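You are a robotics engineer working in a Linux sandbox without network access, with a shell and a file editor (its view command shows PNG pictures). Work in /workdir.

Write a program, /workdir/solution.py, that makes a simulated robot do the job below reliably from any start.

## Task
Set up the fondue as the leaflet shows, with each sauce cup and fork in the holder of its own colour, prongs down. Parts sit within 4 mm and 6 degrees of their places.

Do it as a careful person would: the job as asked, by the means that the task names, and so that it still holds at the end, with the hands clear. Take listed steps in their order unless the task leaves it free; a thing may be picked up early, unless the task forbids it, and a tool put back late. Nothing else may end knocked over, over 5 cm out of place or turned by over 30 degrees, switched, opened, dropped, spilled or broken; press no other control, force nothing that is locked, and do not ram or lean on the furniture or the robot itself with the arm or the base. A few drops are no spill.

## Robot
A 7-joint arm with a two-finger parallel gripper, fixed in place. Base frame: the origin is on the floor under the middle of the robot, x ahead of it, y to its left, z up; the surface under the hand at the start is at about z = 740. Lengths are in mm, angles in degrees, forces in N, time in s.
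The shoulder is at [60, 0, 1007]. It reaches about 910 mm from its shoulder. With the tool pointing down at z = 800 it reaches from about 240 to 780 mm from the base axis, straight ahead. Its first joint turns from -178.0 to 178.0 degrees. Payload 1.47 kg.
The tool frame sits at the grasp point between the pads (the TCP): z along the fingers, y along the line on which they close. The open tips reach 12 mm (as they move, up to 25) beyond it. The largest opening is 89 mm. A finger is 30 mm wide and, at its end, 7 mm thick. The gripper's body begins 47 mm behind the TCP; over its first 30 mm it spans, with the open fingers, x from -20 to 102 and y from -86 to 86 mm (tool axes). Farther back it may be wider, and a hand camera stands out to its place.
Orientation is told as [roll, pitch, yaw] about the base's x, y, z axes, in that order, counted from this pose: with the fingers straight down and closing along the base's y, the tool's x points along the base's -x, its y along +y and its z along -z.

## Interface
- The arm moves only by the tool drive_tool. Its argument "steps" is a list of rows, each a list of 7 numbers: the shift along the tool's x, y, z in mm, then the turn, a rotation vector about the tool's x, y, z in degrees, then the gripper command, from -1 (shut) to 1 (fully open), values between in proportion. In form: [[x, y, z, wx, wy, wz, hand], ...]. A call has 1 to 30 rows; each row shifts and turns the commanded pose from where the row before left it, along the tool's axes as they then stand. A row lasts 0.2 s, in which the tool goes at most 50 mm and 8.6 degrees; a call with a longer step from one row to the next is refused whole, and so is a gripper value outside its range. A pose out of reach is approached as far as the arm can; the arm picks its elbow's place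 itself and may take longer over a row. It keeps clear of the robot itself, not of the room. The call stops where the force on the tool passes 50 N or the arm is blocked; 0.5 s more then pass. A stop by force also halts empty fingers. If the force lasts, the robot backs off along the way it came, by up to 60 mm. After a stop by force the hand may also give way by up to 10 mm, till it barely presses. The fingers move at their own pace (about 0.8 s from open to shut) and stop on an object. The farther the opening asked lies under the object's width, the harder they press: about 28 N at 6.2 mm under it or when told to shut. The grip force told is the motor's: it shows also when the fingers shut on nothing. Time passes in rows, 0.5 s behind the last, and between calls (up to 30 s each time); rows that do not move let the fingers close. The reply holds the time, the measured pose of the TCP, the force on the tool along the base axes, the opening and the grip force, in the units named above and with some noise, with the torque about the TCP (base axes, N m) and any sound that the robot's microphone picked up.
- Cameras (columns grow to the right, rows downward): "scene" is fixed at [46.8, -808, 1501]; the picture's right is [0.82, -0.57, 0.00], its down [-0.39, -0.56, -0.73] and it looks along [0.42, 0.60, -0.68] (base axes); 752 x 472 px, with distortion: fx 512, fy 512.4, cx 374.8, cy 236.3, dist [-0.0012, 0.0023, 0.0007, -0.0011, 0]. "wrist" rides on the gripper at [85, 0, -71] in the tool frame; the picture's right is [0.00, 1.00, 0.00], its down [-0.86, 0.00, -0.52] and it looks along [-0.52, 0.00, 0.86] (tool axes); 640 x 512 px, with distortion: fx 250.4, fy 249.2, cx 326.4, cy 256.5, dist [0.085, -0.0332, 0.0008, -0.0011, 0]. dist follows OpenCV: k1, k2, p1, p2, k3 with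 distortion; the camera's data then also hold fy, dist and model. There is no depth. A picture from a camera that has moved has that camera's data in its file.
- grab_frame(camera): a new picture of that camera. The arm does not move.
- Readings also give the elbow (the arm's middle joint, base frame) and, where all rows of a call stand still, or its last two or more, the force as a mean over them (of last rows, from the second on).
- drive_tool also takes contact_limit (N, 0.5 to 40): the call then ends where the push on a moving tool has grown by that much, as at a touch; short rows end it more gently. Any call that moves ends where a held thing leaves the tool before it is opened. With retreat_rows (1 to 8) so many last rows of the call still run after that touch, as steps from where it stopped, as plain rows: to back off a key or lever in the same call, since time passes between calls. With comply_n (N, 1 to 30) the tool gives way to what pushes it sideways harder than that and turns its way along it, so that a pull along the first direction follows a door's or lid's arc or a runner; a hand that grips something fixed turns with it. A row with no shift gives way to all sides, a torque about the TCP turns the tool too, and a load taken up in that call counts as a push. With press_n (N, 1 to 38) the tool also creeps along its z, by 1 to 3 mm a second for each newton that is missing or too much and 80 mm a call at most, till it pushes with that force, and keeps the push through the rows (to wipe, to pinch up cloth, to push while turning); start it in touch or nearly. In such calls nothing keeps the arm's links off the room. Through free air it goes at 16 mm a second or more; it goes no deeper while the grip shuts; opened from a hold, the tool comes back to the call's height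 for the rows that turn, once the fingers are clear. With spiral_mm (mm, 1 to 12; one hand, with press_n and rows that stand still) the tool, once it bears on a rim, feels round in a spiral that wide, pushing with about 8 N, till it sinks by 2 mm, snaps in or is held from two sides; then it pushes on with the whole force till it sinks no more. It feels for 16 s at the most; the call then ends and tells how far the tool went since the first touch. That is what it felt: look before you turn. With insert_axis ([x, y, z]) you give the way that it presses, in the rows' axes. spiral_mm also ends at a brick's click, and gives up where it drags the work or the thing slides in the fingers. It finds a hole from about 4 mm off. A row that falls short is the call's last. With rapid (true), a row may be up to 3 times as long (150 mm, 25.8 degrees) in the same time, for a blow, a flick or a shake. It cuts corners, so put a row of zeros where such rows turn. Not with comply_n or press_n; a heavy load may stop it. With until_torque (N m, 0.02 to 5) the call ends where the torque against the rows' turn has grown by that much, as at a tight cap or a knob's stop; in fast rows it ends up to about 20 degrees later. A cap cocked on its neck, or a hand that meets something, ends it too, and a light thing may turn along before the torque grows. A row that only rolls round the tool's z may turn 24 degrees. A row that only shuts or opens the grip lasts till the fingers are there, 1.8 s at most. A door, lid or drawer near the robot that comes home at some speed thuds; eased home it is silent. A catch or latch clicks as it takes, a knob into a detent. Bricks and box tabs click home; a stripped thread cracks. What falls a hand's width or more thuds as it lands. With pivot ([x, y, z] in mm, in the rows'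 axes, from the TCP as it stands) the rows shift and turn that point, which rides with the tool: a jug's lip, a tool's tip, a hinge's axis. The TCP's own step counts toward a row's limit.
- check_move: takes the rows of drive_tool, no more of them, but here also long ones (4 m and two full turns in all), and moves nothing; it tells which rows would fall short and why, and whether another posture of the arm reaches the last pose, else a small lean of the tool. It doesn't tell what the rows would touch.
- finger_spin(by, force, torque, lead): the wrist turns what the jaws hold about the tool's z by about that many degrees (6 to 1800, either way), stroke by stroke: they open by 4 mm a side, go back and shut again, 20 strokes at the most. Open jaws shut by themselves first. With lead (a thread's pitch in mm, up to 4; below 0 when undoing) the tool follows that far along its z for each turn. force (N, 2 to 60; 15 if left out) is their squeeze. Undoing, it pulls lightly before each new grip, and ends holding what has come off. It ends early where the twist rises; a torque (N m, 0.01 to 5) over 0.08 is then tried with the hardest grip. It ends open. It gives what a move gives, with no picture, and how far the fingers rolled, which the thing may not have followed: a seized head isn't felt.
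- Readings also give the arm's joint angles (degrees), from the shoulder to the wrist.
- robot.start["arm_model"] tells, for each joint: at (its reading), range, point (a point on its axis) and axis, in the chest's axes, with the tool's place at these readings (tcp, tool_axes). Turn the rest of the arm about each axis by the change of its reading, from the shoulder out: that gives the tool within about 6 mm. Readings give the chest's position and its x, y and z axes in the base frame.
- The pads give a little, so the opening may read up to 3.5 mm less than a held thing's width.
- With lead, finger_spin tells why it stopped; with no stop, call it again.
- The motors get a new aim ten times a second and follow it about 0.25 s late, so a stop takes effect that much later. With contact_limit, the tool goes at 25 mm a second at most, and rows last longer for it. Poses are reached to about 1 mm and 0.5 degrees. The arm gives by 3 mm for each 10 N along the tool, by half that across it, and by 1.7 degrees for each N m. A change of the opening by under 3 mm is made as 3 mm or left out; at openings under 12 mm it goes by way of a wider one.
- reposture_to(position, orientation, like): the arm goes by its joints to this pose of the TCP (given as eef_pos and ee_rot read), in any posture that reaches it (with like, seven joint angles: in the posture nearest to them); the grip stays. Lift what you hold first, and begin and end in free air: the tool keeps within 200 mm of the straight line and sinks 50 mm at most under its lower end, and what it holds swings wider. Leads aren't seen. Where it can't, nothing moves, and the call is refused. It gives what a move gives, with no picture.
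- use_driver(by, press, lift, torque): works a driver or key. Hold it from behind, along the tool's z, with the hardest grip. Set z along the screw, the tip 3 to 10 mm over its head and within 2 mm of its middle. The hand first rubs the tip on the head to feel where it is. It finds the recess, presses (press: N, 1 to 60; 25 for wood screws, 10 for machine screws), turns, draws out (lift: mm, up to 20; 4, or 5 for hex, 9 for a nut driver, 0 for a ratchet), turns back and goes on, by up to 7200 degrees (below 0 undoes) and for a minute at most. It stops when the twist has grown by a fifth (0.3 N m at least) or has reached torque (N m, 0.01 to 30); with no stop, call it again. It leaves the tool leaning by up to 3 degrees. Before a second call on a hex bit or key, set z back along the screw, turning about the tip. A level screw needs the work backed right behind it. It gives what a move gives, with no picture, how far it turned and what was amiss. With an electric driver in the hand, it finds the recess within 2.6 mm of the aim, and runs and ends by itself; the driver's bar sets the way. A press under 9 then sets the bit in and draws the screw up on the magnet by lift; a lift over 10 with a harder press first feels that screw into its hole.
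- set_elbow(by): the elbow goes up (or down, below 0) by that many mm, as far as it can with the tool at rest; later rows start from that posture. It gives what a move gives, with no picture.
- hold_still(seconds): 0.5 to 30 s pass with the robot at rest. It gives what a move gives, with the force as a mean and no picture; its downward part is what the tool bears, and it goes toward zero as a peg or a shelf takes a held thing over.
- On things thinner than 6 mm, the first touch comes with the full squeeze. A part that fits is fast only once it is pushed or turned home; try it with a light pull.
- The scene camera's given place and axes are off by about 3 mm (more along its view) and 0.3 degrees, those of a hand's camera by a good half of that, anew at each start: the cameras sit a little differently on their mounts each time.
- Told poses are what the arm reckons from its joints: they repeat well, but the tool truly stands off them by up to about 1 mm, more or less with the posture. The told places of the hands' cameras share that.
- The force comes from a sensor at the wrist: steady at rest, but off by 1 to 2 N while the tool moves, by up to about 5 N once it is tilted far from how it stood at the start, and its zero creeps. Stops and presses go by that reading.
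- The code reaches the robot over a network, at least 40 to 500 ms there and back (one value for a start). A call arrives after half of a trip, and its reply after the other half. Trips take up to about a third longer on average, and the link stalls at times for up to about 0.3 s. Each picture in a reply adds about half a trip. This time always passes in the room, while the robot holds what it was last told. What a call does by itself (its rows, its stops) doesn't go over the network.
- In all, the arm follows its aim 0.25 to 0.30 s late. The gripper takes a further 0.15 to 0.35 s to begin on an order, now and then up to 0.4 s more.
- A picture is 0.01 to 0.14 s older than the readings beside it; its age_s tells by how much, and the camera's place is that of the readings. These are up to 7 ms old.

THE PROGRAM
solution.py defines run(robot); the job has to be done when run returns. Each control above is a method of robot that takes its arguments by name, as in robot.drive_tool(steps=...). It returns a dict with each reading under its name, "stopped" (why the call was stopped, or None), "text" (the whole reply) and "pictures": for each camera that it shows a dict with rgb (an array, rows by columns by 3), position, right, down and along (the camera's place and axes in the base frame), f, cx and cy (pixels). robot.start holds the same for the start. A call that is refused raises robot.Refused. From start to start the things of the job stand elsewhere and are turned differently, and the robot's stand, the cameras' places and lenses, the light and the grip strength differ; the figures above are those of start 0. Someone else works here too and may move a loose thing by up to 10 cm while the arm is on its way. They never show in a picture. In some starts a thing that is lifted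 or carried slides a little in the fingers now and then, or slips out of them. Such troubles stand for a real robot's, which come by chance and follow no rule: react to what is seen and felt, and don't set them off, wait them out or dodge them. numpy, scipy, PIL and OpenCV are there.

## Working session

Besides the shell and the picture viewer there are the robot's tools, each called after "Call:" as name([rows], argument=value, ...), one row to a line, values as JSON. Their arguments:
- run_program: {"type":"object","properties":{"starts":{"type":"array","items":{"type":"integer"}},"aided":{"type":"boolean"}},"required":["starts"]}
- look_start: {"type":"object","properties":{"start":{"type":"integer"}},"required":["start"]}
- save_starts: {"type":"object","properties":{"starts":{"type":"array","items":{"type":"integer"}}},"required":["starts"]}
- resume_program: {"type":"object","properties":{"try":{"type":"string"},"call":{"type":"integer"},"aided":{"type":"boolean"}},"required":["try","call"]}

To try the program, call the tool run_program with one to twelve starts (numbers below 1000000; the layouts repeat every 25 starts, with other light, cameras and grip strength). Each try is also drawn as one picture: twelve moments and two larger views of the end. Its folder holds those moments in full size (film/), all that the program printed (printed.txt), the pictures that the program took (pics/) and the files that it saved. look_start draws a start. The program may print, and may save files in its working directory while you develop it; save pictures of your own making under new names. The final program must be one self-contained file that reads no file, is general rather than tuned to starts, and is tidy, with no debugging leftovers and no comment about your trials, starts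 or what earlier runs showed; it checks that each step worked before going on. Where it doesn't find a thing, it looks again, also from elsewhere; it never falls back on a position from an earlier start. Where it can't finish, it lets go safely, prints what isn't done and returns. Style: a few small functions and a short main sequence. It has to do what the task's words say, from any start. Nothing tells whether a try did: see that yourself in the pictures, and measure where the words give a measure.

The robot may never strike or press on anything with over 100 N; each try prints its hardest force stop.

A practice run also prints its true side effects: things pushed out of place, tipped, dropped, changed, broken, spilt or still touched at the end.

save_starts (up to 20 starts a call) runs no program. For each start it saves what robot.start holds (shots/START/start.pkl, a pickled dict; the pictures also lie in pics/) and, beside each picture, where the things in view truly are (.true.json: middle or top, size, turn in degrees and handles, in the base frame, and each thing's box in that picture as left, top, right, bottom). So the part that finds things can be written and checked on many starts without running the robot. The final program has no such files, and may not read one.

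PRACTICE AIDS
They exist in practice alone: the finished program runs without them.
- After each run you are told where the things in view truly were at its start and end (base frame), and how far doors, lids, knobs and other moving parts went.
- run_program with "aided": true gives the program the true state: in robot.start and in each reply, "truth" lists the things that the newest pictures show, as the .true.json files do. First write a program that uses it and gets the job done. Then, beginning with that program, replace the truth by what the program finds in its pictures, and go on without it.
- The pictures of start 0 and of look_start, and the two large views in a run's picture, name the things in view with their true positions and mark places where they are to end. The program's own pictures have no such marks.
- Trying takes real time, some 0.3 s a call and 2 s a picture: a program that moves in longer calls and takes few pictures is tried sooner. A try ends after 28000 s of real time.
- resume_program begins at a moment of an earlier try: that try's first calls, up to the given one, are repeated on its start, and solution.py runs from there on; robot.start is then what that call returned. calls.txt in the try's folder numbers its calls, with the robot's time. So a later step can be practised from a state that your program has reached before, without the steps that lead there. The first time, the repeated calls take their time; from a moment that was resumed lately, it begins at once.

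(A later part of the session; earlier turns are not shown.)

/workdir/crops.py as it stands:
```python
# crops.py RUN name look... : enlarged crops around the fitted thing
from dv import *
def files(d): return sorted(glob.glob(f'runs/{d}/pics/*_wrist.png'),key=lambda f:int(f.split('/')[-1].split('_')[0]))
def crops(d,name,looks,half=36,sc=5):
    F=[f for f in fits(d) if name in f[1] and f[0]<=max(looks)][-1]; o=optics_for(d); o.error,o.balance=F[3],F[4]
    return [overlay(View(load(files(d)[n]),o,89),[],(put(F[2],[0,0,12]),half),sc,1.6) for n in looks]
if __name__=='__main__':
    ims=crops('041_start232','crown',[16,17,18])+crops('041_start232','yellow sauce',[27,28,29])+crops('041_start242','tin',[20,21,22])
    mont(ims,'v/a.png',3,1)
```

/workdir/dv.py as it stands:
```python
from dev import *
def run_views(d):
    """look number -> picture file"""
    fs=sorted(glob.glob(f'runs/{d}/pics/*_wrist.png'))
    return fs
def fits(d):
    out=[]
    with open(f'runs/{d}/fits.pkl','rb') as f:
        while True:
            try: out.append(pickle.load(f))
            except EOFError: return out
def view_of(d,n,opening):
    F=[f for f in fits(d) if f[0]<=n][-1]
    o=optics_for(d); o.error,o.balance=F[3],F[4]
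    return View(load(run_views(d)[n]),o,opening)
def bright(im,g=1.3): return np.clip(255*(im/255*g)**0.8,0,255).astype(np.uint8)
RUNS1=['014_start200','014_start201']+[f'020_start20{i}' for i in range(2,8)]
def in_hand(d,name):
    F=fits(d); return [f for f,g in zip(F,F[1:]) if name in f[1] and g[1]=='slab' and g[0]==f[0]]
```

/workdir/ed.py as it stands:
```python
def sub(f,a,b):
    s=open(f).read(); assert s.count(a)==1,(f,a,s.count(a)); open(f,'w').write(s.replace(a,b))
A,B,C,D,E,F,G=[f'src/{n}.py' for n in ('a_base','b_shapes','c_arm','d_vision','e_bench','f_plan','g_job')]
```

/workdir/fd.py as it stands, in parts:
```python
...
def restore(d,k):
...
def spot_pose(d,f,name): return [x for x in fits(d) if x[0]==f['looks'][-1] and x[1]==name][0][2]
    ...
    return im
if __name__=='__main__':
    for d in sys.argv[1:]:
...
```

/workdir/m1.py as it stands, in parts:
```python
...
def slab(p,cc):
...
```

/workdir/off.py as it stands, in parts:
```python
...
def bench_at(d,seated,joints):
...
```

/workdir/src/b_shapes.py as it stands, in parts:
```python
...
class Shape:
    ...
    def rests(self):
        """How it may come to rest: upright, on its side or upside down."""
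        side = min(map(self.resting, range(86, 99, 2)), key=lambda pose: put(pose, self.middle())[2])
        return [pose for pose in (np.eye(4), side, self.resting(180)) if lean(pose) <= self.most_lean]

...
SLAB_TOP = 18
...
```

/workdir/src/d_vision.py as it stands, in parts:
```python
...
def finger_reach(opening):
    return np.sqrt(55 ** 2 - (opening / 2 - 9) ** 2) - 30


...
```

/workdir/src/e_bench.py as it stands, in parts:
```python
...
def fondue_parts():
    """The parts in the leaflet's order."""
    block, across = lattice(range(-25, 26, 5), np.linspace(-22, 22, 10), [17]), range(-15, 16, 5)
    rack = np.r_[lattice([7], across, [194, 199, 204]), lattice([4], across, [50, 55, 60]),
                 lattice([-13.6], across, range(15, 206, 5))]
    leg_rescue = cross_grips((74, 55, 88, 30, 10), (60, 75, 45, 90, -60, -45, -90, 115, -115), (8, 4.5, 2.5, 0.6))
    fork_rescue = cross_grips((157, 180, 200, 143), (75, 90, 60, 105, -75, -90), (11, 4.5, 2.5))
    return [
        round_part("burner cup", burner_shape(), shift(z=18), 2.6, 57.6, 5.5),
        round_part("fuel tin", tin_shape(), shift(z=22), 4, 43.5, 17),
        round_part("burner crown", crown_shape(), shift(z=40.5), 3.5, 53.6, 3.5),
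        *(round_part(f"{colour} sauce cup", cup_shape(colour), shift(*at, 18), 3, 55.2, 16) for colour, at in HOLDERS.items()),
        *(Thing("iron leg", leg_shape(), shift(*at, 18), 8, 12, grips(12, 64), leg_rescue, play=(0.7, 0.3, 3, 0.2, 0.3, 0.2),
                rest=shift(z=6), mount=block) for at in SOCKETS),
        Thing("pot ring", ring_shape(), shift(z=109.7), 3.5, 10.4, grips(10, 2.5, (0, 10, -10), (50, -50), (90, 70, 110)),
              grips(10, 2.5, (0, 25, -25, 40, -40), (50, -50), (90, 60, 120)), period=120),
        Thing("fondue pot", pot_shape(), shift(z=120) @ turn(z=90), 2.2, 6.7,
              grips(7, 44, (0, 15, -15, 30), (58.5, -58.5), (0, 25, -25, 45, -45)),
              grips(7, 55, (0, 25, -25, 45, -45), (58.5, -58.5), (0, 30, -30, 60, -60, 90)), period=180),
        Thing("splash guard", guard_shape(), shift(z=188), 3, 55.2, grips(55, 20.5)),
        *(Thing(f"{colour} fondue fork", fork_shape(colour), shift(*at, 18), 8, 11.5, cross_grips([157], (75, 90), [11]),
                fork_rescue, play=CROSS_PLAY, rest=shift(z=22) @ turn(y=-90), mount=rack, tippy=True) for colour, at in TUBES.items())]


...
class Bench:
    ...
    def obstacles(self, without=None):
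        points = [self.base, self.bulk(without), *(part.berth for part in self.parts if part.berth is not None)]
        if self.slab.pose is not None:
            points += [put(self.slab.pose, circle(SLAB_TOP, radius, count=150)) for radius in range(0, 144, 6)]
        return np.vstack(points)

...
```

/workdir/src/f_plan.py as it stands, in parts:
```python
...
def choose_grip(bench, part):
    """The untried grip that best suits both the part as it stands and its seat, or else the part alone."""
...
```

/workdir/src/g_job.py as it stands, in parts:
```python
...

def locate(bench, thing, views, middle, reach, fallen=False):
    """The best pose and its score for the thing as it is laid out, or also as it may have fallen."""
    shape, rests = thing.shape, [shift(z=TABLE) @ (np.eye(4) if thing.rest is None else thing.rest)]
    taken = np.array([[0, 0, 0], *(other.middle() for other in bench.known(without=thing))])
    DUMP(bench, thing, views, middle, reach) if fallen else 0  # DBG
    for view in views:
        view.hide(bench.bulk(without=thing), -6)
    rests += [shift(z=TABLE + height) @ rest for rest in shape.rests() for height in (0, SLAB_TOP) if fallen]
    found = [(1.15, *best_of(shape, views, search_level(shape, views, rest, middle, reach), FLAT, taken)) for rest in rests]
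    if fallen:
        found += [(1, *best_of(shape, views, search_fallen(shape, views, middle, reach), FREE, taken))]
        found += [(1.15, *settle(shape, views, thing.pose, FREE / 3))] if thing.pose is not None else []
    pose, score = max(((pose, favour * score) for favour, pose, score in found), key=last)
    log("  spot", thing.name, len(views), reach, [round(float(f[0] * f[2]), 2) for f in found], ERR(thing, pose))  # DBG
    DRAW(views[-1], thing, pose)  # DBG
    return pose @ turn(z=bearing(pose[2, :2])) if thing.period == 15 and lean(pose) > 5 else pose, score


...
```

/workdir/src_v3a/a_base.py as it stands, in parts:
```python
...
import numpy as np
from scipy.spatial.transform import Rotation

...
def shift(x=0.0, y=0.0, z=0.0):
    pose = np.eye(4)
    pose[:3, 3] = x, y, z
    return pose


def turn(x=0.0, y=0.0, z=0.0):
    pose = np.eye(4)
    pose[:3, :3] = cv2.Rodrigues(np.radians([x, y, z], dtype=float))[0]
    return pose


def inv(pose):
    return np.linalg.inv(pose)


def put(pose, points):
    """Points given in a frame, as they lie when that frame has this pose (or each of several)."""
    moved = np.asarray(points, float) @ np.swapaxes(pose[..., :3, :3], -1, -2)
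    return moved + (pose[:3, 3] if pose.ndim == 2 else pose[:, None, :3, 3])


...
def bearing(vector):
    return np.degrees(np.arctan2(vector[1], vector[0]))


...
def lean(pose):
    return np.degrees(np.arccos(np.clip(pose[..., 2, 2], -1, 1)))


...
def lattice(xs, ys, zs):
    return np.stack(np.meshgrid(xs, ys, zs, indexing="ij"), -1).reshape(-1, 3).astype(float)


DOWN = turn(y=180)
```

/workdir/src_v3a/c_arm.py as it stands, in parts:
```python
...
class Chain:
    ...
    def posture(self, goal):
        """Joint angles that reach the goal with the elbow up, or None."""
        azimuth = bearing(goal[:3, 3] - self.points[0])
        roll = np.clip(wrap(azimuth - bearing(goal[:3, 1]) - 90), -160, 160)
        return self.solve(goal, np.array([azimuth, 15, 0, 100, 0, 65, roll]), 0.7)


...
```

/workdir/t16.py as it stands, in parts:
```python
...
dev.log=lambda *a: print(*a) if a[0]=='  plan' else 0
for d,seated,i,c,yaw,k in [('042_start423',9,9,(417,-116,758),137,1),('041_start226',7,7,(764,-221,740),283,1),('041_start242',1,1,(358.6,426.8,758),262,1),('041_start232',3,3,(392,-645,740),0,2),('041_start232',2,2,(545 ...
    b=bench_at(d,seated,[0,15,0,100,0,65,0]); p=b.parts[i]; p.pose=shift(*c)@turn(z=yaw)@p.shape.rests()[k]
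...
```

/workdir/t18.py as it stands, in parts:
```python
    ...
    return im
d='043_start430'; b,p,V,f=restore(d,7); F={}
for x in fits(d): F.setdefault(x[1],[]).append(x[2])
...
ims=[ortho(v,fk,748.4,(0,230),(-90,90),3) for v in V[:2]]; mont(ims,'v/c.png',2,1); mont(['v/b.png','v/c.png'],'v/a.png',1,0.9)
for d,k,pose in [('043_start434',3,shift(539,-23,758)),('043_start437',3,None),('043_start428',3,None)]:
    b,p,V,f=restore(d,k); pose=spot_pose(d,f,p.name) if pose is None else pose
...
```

View /workdir/v/a.png

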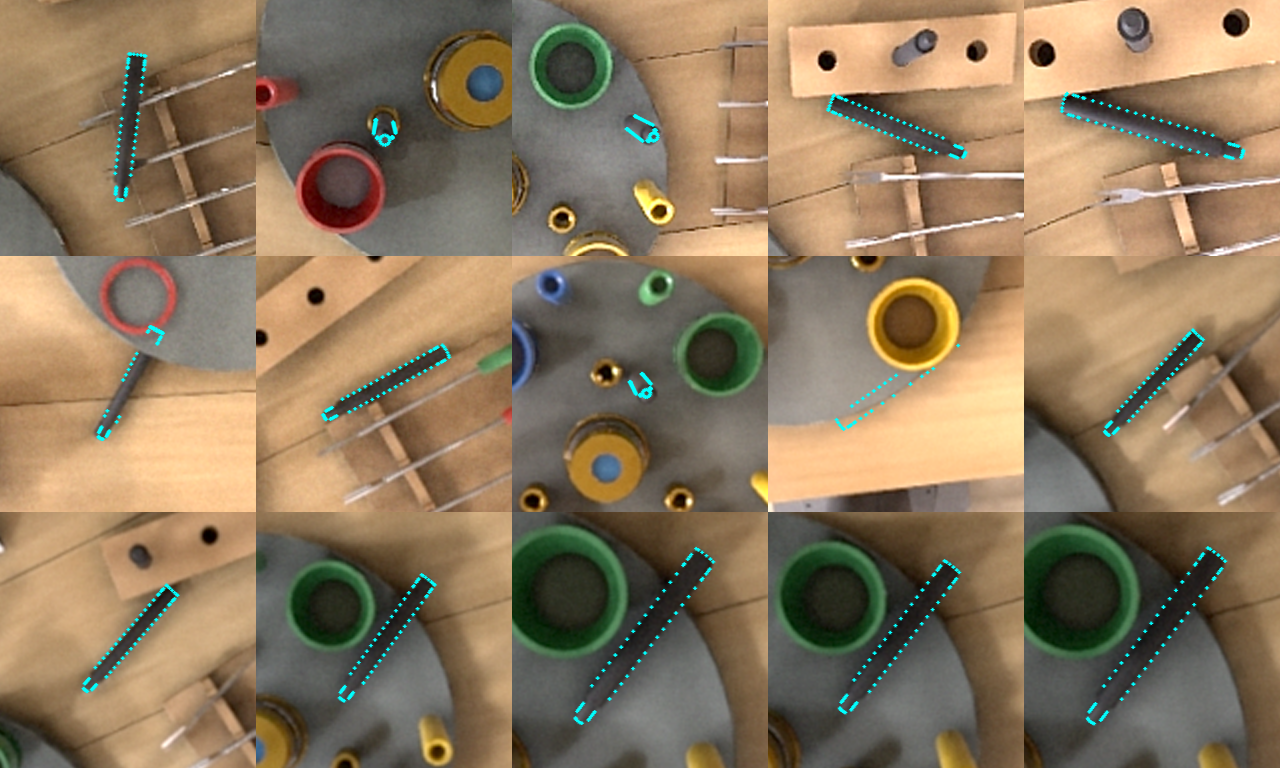

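```bash
cd /workdir && python3 - <<'E'
from ed import *
sub(A,'from scipy.spatial.transform','from scipy.spatial import KDTree\nfrom scipy.spatial.transform')
sub(G,'''def locate(bench, thing,''','''def supported(bench, thing, pose):
    """Whether the thing at this pose neither sinks into the table or the slab nor floats."""
    points = put(pose, thing.shape.bulk)
    x, y, z = put(inv(bench.slab.pose), points).T
    height = (z - SLAB_TOP * (np.hypot(x, y) < 138)).min()
    return height > -4 and (height < 4 or KDTree(bench.obstacles(without=thing)).query(points)[0].min() < 9)


def locate(bench, thing,''')
sub(G,'''    pose, score = max(((pose, favour * score) for favour, pose, score in found), key=last)
''','''        found = [(favour * (1 if supported(bench, thing, pose) else 0.6), pose, score) for favour, pose, score in found]
    pose, score = max(((pose, favour * score) for favour, pose, score in found), key=last)
''')
sub(E,'(8, 4.5, 2.5, 0.6))','(8, 4.5, 2.5, 0.6, -1.5, -3.2))')
E
cat > t22.py <<'E'
# planner on recorded finds
from fd import *
dev.log=lambda *a: print(*a[1:],end=' ') if a[0]=='  plan' else 0
def tell(b,p):
    t=time.time()
    try:
        g=choose_grip(b,p); tips=put(g,lattice([-15,15],[0],[finger_reach(12)]))
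        print('lean',round(180-lean(p.pose@g)),'z',round(tips[:,2].mean()),'depth',round(float((tips[:,0]*-np.sign(g[0,3])).max()),1),f'{time.time()-t:.0f}s')
    except Trouble as e: print(e,f'{time.time()-t:.0f}s')
if __name__=='__main__':
  for d,k in [('043_start428',3),('043_start430',7),('043_start437',28)]:
    b,p,V,f=restore(d,k); p.pose=spot_pose(d,f,p.name); p.pose=p.pose@turn(z=bearing(p.pose[2,:2])); tell(b,p)
  from off import bench_at
  for lf in (1,0):
    b=bench_at('041_start226',7,[0,15,0,100,0,65,0]); p=b.parts[7]; p.pose=shift(764,-221,740)@turn(z=283)@p.shape.rests()[1]; p.pose=p.pose@turn(z=bearing(p.pose[2,:2]))
    if not lf: b.others[0].pose=None
    tell(b,p)
  for tilt in (0,10,15,20,30,45,60):
    print(tilt,max(r for r in range(600,1000,5) if b.arm.chain.posture(shift(r,0,742)@turn(z=180)@turn(y=tilt)@shift(z=25)@DOWN) is not None),end='; ')
E
export OMP_NUM_THREADS=1; python3 t22.py
```

```text
iron leg 16.734320712785802 [56, 10] lean 49 z 74 depth -3.2 6s
there is no room to grip the iron leg 6s
there is no room to grip the red fondue fork 2s
iron leg 20.792951978309155 [213] lean 33 z 30 depth -3.2 8s
iron leg 8.55204287009903 [19] lean 30 z 74 depth 4.5 4s
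0 780; 10 830; 15 850; 20 870; 30 905; 45 940; 60 950; 
```

```bash
cd /workdir && ls && wc -l src/*.py && cat build.sh mkexp.sh
```

```text
__pycache__
bal.py
body.py
body_survey.py
build.sh
cage.py
cal.py
cal2.py
cal3.py
col.py
crops.py
dev.py
drops.py
dv.py
ed.py
exp_bal.py
exp_cage.py
exp_common.py
exp_drop.py
exp_elbow.py
exp_fork.py
exp_press.py
exp_right.py
exp_wall.py
fd.py
feel.py
geo.py
inh.py
inh2.py
kin.py
l.py
lib0.py
m0.npy
m1.py
m2.py
meas.py
mkexp.sh
mkrestore.py
mont.py
off.py
pics
pics.py
restore.py
runs
shots
solution.py
src
src_v1
src_v2a
src_v2b
src_v3a
stand.py
start0
summ.py
t1.py
t10.py
t11.py
t12.py
t13.py
t14.py
t15.py
t16.py
t17.py
t18.py
t19.py
t2.py
t20.py
t21.py
t22.py
t3.py
t4.py
t5.py
t6.py
t7.py
t8.py
t9.py
v
   81 src/a_base.py
  179 src/b_shapes.py
  115 src/c_arm.py
  294 src/d_vision.py
   58 src/dbg.py
  127 src/e_bench.py
  171 src/f_plan.py
  364 src/g_job.py
 1389 total
#!/bin/bash
# dev build: with debug; "final" strips it
cd /workdir
if [ "$1" = final ]; then cat src/[a-h]_*.py | grep -v '# DBG' | sed 's/#FINAL //' > solution.py; else cat src/a_base.py src/dbg.py src/[b-h]_*.py > solution.py; fi
python3 -m py_compile solution.py && wc -l solution.py
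#!/bin/bash
# builds solution.py from the sources with another run()
cd /workdir; cat src/a_base.py src/dbg.py src/[b-h]_*.py $1 > solution.py; python3 -m py_compile solution.py
```

```bash
cd /workdir && cat src/a_base.py src/b_shapes.py
```

```text
"""Sets up the fondue as its leaflet shows. Lengths are in mm, angles in degrees, poses are 4x4."""
from contextlib import suppress
from dataclasses import dataclass
from itertools import islice, product
from operator import itemgetter

import cv2
import numpy as np
from scipy.spatial import KDTree
from scipy.spatial.transform import Rotation

TABLE = 740.0
first, last = itemgetter(0), itemgetter(-1)


class Trouble(Exception):
    """A step did not go as planned."""


# ---------------------------------------------------------------- geometry

def shift(x=0.0, y=0.0, z=0.0):
    pose = np.eye(4)
    pose[:3, 3] = x, y, z
    return pose


def turn(x=0.0, y=0.0, z=0.0):
    pose = np.eye(4)
    pose[:3, :3] = cv2.Rodrigues(np.radians([x, y, z], dtype=float))[0]
    return pose


def inv(pose):
    return np.linalg.inv(pose)


def put(pose, points):
    """Points given in a frame, as they lie when that frame has this pose (or each of several)."""
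    moved = np.asarray(points, float) @ np.swapaxes(pose[..., :3, :3], -1, -2)
    return moved + (pose[:3, 3] if pose.ndim == 2 else pose[:, None, :3, 3])


def unit(vectors):
    return vectors / np.maximum(np.linalg.norm(vectors, axis=-1, keepdims=True), 1e-9)


def rotvec(pose):
    return Rotation.from_matrix(pose[:3, :3]).as_rotvec(degrees=True)


def polar(radius, angle):
    return radius * np.cos(np.radians(angle)), radius * np.sin(np.radians(angle))


def bearing(vector):
    return np.degrees(np.arctan2(vector[1], vector[0]))


def wrap(angle, period=360):
    return (angle + period / 2) % period - period / 2


def gap(a, b):
    return np.linalg.norm(a[:3, 3] - b[:3, 3])


def lean(pose):
    return np.degrees(np.arccos(np.clip(pose[..., 2, 2], -1, 1)))


def circle(z, radius, at=(0, 0), count=24):
    x, y = polar(radius, np.arange(count) * 360 / count)
    return np.c_[x + at[0], y + at[1], np.full(count, z)]


def lattice(xs, ys, zs):
    return np.stack(np.meshgrid(xs, ys, zs, indexing="ij"), -1).reshape(-1, 3).astype(float)


DOWN = turn(y=180)


# ---------------------------------------------------------------- what things look like

# hue and its tolerance, least and most saturation, least and most brightness (1 is the picture's median)
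COLOURS = {"blue": (222, 30, 0.25, 2, 0.1, 9), "green": (120, 50, 0.2, 2, 0.1, 9), "red": (1, 10, 0.4, 2, 0.1, 9),
           "orange": (15, 9, 0.35, 2, 0.4, 9), "yellow": (42, 10, 0.6, 2, 0.2, 9), "brass": (39, 13, 0.58, 2, 0.2, 9),
           "stone": (0, 999, -1, 0.27, 0.25, 9), "steel": (0, 999, -1, 0.27, 0.25, 9), "white": (0, 999, -1, 0.24, 0.7, 9),
           "iron": (0, 999, -1, 0.68, -1, 0.65), "slim iron": (0, 999, -1, 0.68, -1, 0.75)}


class Shape:
    """Edges, colours and bulk of a thing in its own frame, whose z points up from the middle of its foot."""

    def __init__(self, doubles=(), most_lean=180):
        self.edges, self.walls, self.bulk, self.coats = np.zeros((0, 12)), np.zeros((0, 6)), np.zeros((0, 3)), []
        self.doubles = doubles  # poses in which it looks nearly the same
        self.most_lean = most_lean  # it does not come to rest leaning by more

    def rims(self, z, *radii, at=(0, 0), up=1, out=0):
        """Adds circular edges between a face that looks up (1) or down (-1) and a wall that looks out (1) or in (-1)."""
        for radius in radii:
            points = circle(z, radius, at, int(12 + radius / 2))
            outward = unit(points - [*at, z])
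            faces = np.c_[np.tile([0, 0, up], (len(points), 1)), 0.4 * out * outward]
            self.edges = np.r_[self.edges, np.c_[points, np.cross([0, 0, 1], outward), faces]]
        return self

    def turned(self, *profile, at=(0, 0)):
        """Adds a round wall through the given (z, radius) pairs."""
        for (z0, r0), (z1, r1) in zip(profile, profile[1:]):
            count = int(np.hypot(z1 - z0, r1 - r0) / 6) + 2
            for z, radius in np.linspace((z0, r0), (z1, r1), count):
                self.solid(circle(z, radius, at, int(radius) + 2))
            for z, radius in np.linspace((z0, r0), (z1, r1), count + 2)[1:-1]:
                self.walls = np.r_[self.walls, [[*at, z, radius, (r1 - r0) / (z1 - z0), side] for side in (-1, 1)]]
        return self

    def border(self, *corners):
        for a, b in zip(np.array(corners), np.array(corners[1:])):
            points = np.linspace(a, b, int(np.sqrt(np.linalg.norm(b - a))) + 2)[1:-1]
            self.edges = np.r_[self.edges, np.c_[points, np.tile([*unit(b - a), 0, 0, 1, 0, 0, -1], (len(points), 1))]]
        return self

    def solid(self, points):
        self.bulk = np.r_[self.bulk, points]
        return self

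    def coat(self, colour, inside, outside, weight=1.0):
        """Adds points that show the colour, and points around them that do not."""
        self.coats.append((colour, np.vstack(inside), np.vstack(outside), weight))
        return self

    def middle(self):
        return np.array([0, 0, self.bulk[:, 2].max() / 2])

    def resting(self, tilt, spin=0):
        """The pose in which it touches a level surface at height zero, tilted so, with its middle over the origin."""
        pose = turn(y=-tilt) @ turn(z=spin) @ shift(*-self.middle())
        return shift(z=-put(pose, self.bulk)[:, 2].min()) @ pose

    def rests(self):
        """How it may come to rest: upright, on its side or upside down."""
        side = min(map(self.resting, range(86, 99, 2)), key=lambda pose: put(pose, self.middle())[2])
        return [pose for pose in (np.eye(4), side, self.resting(180)) if lean(pose) <= self.most_lean]

    def outline(self, eyes):
        """For each eye: points and directions of the edges and silhouettes, and which of them face it."""
        sight = unit(eyes[:, None] - self.edges[:, :3])
        facing = np.maximum(*(np.einsum("ijk,jk->ij", sight, face) for face in np.hsplit(self.edges[:, 6:], 2))) > 0.06
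        x, y, z, radius, slope, side = self.walls.T
        ahead, aside, height = eyes[:, :1] - x, eyes[:, 1:2] - y, eyes[:, 2:] - z
        cosine = (radius + slope * height) / np.hypot(ahead, aside)
        angle = np.arctan2(aside, ahead) + side * np.arccos(np.clip(cosine, -1, 1))
        c, s = np.cos(angle), np.sin(angle)
        walls = np.stack(np.broadcast_arrays(x + radius * c, y + radius * s, z, slope * c, slope * s, 1), -1)
        lines = np.concatenate([np.tile(self.edges[:, :6], (len(eyes), 1, 1)), walls], 1)
        return lines[..., :3], lines[..., 3:], np.c_[facing, abs(cosine) < 0.9]


def end_for_end(length):
    return shift(z=length) @ turn(x=180)


SLAB_TOP = 18
SOCKETS = [polar(65, angle) for angle in (0, 120, 240)]
HOLDERS = {"yellow": polar(111, -135), "blue": polar(111, 45), "red": polar(111, 135), "green": polar(111, -45)}
TUBES = {"blue": polar(126, 15), "yellow": polar(126, -100), "red": polar(126, 100), "green": polar(126, -15)}


def slab_shape():
    shape = Shape().rims(16, 144.6).rims(18.5, 30, 33.1).solid(circle(14, 143, count=120))
    for at in SOCKETS:
        shape.turned((18, 10), (39, 10), at=at).rims(39, 6.1, 10, at=at)
    for colour, at in HOLDERS.items():
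        shape.solid(circle(21, 26, at)).rims(22.5, 23.3, 28, at=at)
        shape.coat(colour, [circle(22, 25.5, at, 8)], [circle(18, 14, at, 6)])
    for colour, at in TUBES.items():
        shape.turned((18, 8.3), (87, 8.3), at=at).rims(86.7, 4.8, 8.3, at=at)
        shape.coat(colour, [lattice([at[0]], [at[1]], range(25, 90, 15))], [circle(18, 24, at, 3)])
    return shape.coat("stone", [circle(18, 85, count=9)], [circle(0, 165, count=12)])


def burner_shape():
    shape = Shape().turned((1, 29), (17, 29)).rims(17.4, 29.1, out=1).rims(16.6, 22.8).rims(0.6, 28.9, up=-1, out=1)
    return shape.coat("steel", [circle(17, 26, count=12), circle(9, 12, count=6)], [circle(9, 41, count=12)])


def tin_shape():
    shape = Shape([end_for_end(32)]).turned((0, 21.9), (31, 21.9)).solid(circle(33, 16)).solid(circle(33, 8))
    shape.rims(0.6, 21.7, up=-1, out=1).rims(30.9, 21.8, out=1).rims(32.9, 19.15)
    return shape.coat("blue", [circle(32, 15, count=9), circle(5, 17, count=9)], [circle(z, 41, count=7) for z in (-6, 38)])


def crown_shape():
    shape = Shape([end_for_end(17)]).turned((0, 27), (13, 27)).solid(circle(17, 22)).solid(circle(17, 14))
    shape.rims(0.7, 26.9, up=-1, out=1).rims(17, 24.95).rims(17, 10.7, out=-1).rims(0, 23.3, up=-1)
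    return shape.coat("brass", [circle(17, 21, count=12)], [circle(9, 38, count=12), circle(17, 4, count=4)])


def cup_shape(colour):
    shape = Shape().turned((8, 25), (35, 27.7)).rims(35.6, 27.9, out=1).rims(35.6, 24.7).rims(4.7, 24, up=-1, out=1)
    shape.rims(0.3, 22, up=-1, out=-1).solid(circle(0, 22))
    return shape.coat(colour, [circle(33, 24, count=12), circle(8, 18, count=6)], [circle(z, 47, count=7) for z in (-6, 42)])


def leg_shape():
    shape = Shape([end_for_end(105)], most_lean=130).turned((0, 5.7), (91, 5.7)).turned((94, 3.7), (103, 3.7))
    shape.turned((1, 5.7), (12, 5.7)).turned((95, 3.7), (104, 3.7)).rims(105, 2.3, out=1).rims(0.4, 5.8, up=-1, out=1)
    return shape.coat("slim iron", [lattice([0], [0], range(20, 101, 10))], [lattice([-11, 11], [-11, 11], [30, 60, 90, 120])])


def ring_shape():
    shape = Shape([turn(z=angle) for angle in range(-60, 60, 2) if abs(angle) > 4], most_lean=95).turned((1, 55.8), (15, 55.8))
    shape.solid(circle(15, 48, count=48)).rims(15.6, 47.1, 55.75).rims(1.4, 55.9, up=-1, out=1).rims(0.8, 47.2, up=-1, out=-1)
    for at in SOCKETS:
        shape.turned((1, 11.5), (15, 11.5), at=at).rims(15, 5.1, 11.5, at=at)
    between_eyes = put(turn(z=60), circle(8, 71, count=3))
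    shape.coat("iron", [circle(8, 51.5, count=18)], [circle(8, 33, count=9), put(turn(z=20), between_eyes), between_eyes])
    return shape.coat("iron", [circle(12, 71, count=3)], [between_eyes])


def pot_shape():
    shape = Shape([turn(z=angle) for angle in range(-90, 90, 2) if abs(angle) > 4]).turned((12, 60), (73, 61))
    shape.solid(circle(0, 46, count=48)).rims(74, 61.9, out=1).rims(74, 57.7).rims(11, 60, up=-1, out=1)
    for side in (-1, 1):
        shape.border((64 * side, -15.3, 63), (85.5 * side, -15.3, 63), (85.5 * side, 15.3, 63), (64 * side, 15.3, 63))
        shape.solid(lattice(np.arange(66, 87, 6.5) * side, range(-15, 16, 6), [54, 63]))
    shape.coat("orange", [circle(72, 60, count=18)], [circle(74, 45, count=9), circle(40, 100, count=9)])
    return shape.coat("orange", [lattice([-80, -68, 68, 80], [-10, 10], [63])], [lattice([-80, 80], [-24, 24], [63])])


def guard_shape():
    shape = Shape().turned((6.7, 64), (20, 27.5), (31, 27.5)).solid(circle(0, 55, count=48))
    shape.rims(6.7, 64.05, out=1).rims(31.1, 24.95)
    return shape.coat("steel", [circle(9, 57, count=12), circle(17, 38, count=6)], [circle(5, 76, count=12)])


def fork_shape(colour):
    shape = Shape([end_for_end(356)], most_lean=130).solid(lattice([0], [0], range(0, 35, 4)))
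    shape.turned((35, 1.8), (133, 1.8)).turned((138, 5.9), (215, 5.9)).turned((195, 5.9), (217, 5.9))
    shape.rims(220, 4.4, out=1).rims(138.5, 5.9, up=-1, out=1).rims(135, 4, up=-1, out=1)
    shape.coat(colour, [lattice([0], [0], range(139, 218, 6))],
               [lattice([0], [-14, 0, 14], [126, 229]), lattice([0], [-14, 14], [150, 177, 204])])
    return shape.coat("stone", [lattice([0], [0], range(40, 130, 9))], [lattice([0], [0], range(230, 320, 9))], 0.25)


def leaflet_shape():
    tilted = shift(z=4) @ turn(y=-60)
    shape = Shape().border(*put(tilted, [(300, -210, 0), (0, -210, 0), (0, 210, 0), (300, 210, 0), (300, -210, 0)]))
    shape.solid(put(tilted, lattice(range(0, 301, 10), range(-210, 211, 10), [0])))
    inside = [lattice([6], range(-180, 181, 40), [0]), lattice(range(10, 200, 40), [-203, 203], [0])]
    outside = [lattice([-14], range(-180, 181, 40), [0]), lattice(range(0, 30, 10), [-225, 225], [0])]
    return shape.coat("white", [put(tilted, np.vstack(inside))], [put(tilted, np.vstack(outside))])


def bowl_shape():
    shape = Shape().turned((0, 25), (34, 37.5)).rims(34, 37.5).solid(lattice(*[range(-18, 19, 6)] * 2, [50]))
    return shape.coat("white", [circle(30, 11, count=9)], [circle(34, 35, count=9), circle(10, 60, count=9)])
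```

```bash
cd /workdir && cat src/c_arm.py
```

```text
# ---------------------------------------------------------------- the arm

class Chain:
    """Kinematics of the arm."""

    def __init__(self, start):
        model, chest = start["arm_model"], np.array(start["chest position"])
        self.zero = np.array(model["at"])
        self.low, self.high = np.array(model["range"]).T + [[8, 8, 8, 33, 8, 8, 15], [-8, -8, -8, -6, -8, -8, -15]]
        self.points, self.axes = np.array(model["point"]) + chest, unit(np.array(model["axis"]))
        self.tool = shift(*(chest + model["tcp"]))
        self.tool[:3, :3] = Rotation.from_matrix(np.array(model["tool_axes"]).T).as_matrix()
        self.wrist = put(inv(self.tool), self.points[5])

    def forward(self, joints):
        """The tool's pose, and a point and the direction of each joint's axis."""
        turns = Rotation.from_rotvec(self.axes * (joints - self.zero)[:, None], degrees=True).as_matrix()
        pose, points, axes = np.eye(4), np.zeros((7, 3)), np.zeros((7, 3))
        for i, (matrix, point) in enumerate(zip(turns, self.points)):
            points[i], axes[i] = put(pose, point), pose[:3, :3] @ self.axes[i]
            pose[:3, 3] += pose[:3, :3] @ (point - matrix @ point)
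            pose[:3, :3] = pose[:3, :3] @ matrix
        return pose @ self.tool, points, axes

    def solve(self, goal, joints, upright=0.0):
        """Joint angles near the given ones that reach the goal well inside their ranges, or None."""
        low, high = np.minimum(self.low, joints - 1), np.maximum(self.high, joints + 1)
        for step in range(30):
            pose, points, axes = self.forward(joints)
            error = np.r_[goal[:3, 3] - pose[:3, 3], 300 * np.radians(rotvec(goal @ inv(pose)))]
            if np.linalg.norm(error) < 1 and (abs(upright * joints[2]) < 2 or step > 20):
                return joints
            jacobian = np.r_[np.cross(axes, pose[:3, 3] - points).T, 300 * axes.T]
            inverse = jacobian.T @ np.linalg.inv(jacobian @ jacobian.T + 25 * np.eye(6))
            pull = np.radians([0, 0, -upright * joints[2] * (step < 20), 0, 0, 0, 0])
            change = np.degrees(inverse @ (error - jacobian @ pull) + pull)
            joints = np.clip(joints + change * 25 / max(25, abs(change).max()), low, high)
        return None

    def posture(self, goal):
        """Joint angles that reach the goal with the elbow up, or None."""
        azimuth = bearing(goal[:3, 3] - self.points[0])
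        roll = np.clip(wrap(azimuth - bearing(goal[:3, 1]) - 90), -160, 160)
        return self.solve(goal, np.array([azimuth, 15, 0, 100, 0, 65, roll]), 0.7)


def blend(a, b, share):
    pose = turn(*(share * rotvec(b @ inv(a)))) @ a
    pose[:3, 3] = a[:3, 3] + share * (b[:3, 3] - a[:3, 3])
    return pose


def between(a, b, step=40.0, angle=7.5):
    """Poses on the straight way from a to b."""
    count = int(np.ceil(max(1, gap(a, b) / step, np.linalg.norm(rotvec(b @ inv(a))) / angle)))
    return [blend(a, b, (index + 1) / count) for index in range(count)]


class Arm:
    """Drives the tool through poses in the base frame and keeps the latest readings."""

    def __init__(self, robot):
        self.robot, self.chain, self.grip = robot, Chain(robot.start), 1.0
        self.read(robot.start)
        self.aim = self.pose

    def read(self, reply):
        self.pose = shift(*reply["eef_pos"])
        self.pose[:3, :3] = Rotation.from_euler("xyz", reply["ee_rot"], degrees=True).as_matrix() @ DOWN[:3, :3]
        self.joints, self.opening = np.array(reply["joint angles"]), reply["opening"]
        self.stopped = reply["stopped"]
        log("   read", reply["time_s"], self.pose[:3, 3], reply["ft_force"], self.opening, self.joints.round(), (self.stopped or "")[:70], SOUND(reply))  # DBG

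    def follow(self, poses, **options):
        """Runs through the poses, one row each; tells whether the tool got to the last one."""
        for done in range(0, len(poses), 30):
            rows = []
            for pose in poses[done:done + 30]:
                step, self.aim = inv(self.aim) @ pose, pose
                rows.append([*map(float, step[:3, 3]), *map(float, rotvec(step)), self.grip])
            self.read(self.robot.drive_tool(steps=rows, **options))
            log("   off", len(rows), (self.pose - self.aim)[:3, 3], rotvec(self.pose @ inv(self.aim)))  # DBG
            if self.stopped or gap(self.aim, self.pose) > 6:
                self.aim = self.pose
                return False
        self.aim = blend(self.aim, self.pose, 0.6)
        return True

    def slide(self, goal, step=30.0, **options):
        return self.follow(between(self.aim, goal, step), **options)

    def lift(self, height):
        return height == 0 or self.slide(shift(z=height) @ self.aim, 12.0 if height < 60 else 25.0)

    def swing(self, goal):
        """Goes by the joints to the goal, into the posture with the elbow up."""
        angles = Rotation.from_matrix(goal[:3, :3] @ DOWN[:3, :3]).as_euler("xyz", degrees=True)
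        like = self.chain.posture(goal)
        self.read(self.robot.reposture_to(position=goal[:3, 3].tolist(), orientation=angles.tolist(), like=like.tolist()))
        self.aim = goal if gap(goal, self.pose) < 3 else self.pose

    def raise_elbow(self):
        """Brings the elbow back up if it has drifted to the side."""
        if abs(self.joints[2]) > 30:
            with suppress(self.robot.Refused):
                self.read(self.robot.set_elbow(by=300))
            log("  elbow", self.joints.round())  # DBG

    def wait(self, seconds):
        self.read(self.robot.hold_still(seconds=seconds))

    def set_opening(self, width):
        self.grip = float(np.clip(width / 44.5 - 1, -1, 1))
        self.read(self.robot.drive_tool(steps=[[0, 0, 0, 0, 0, 0, self.grip]]))
```

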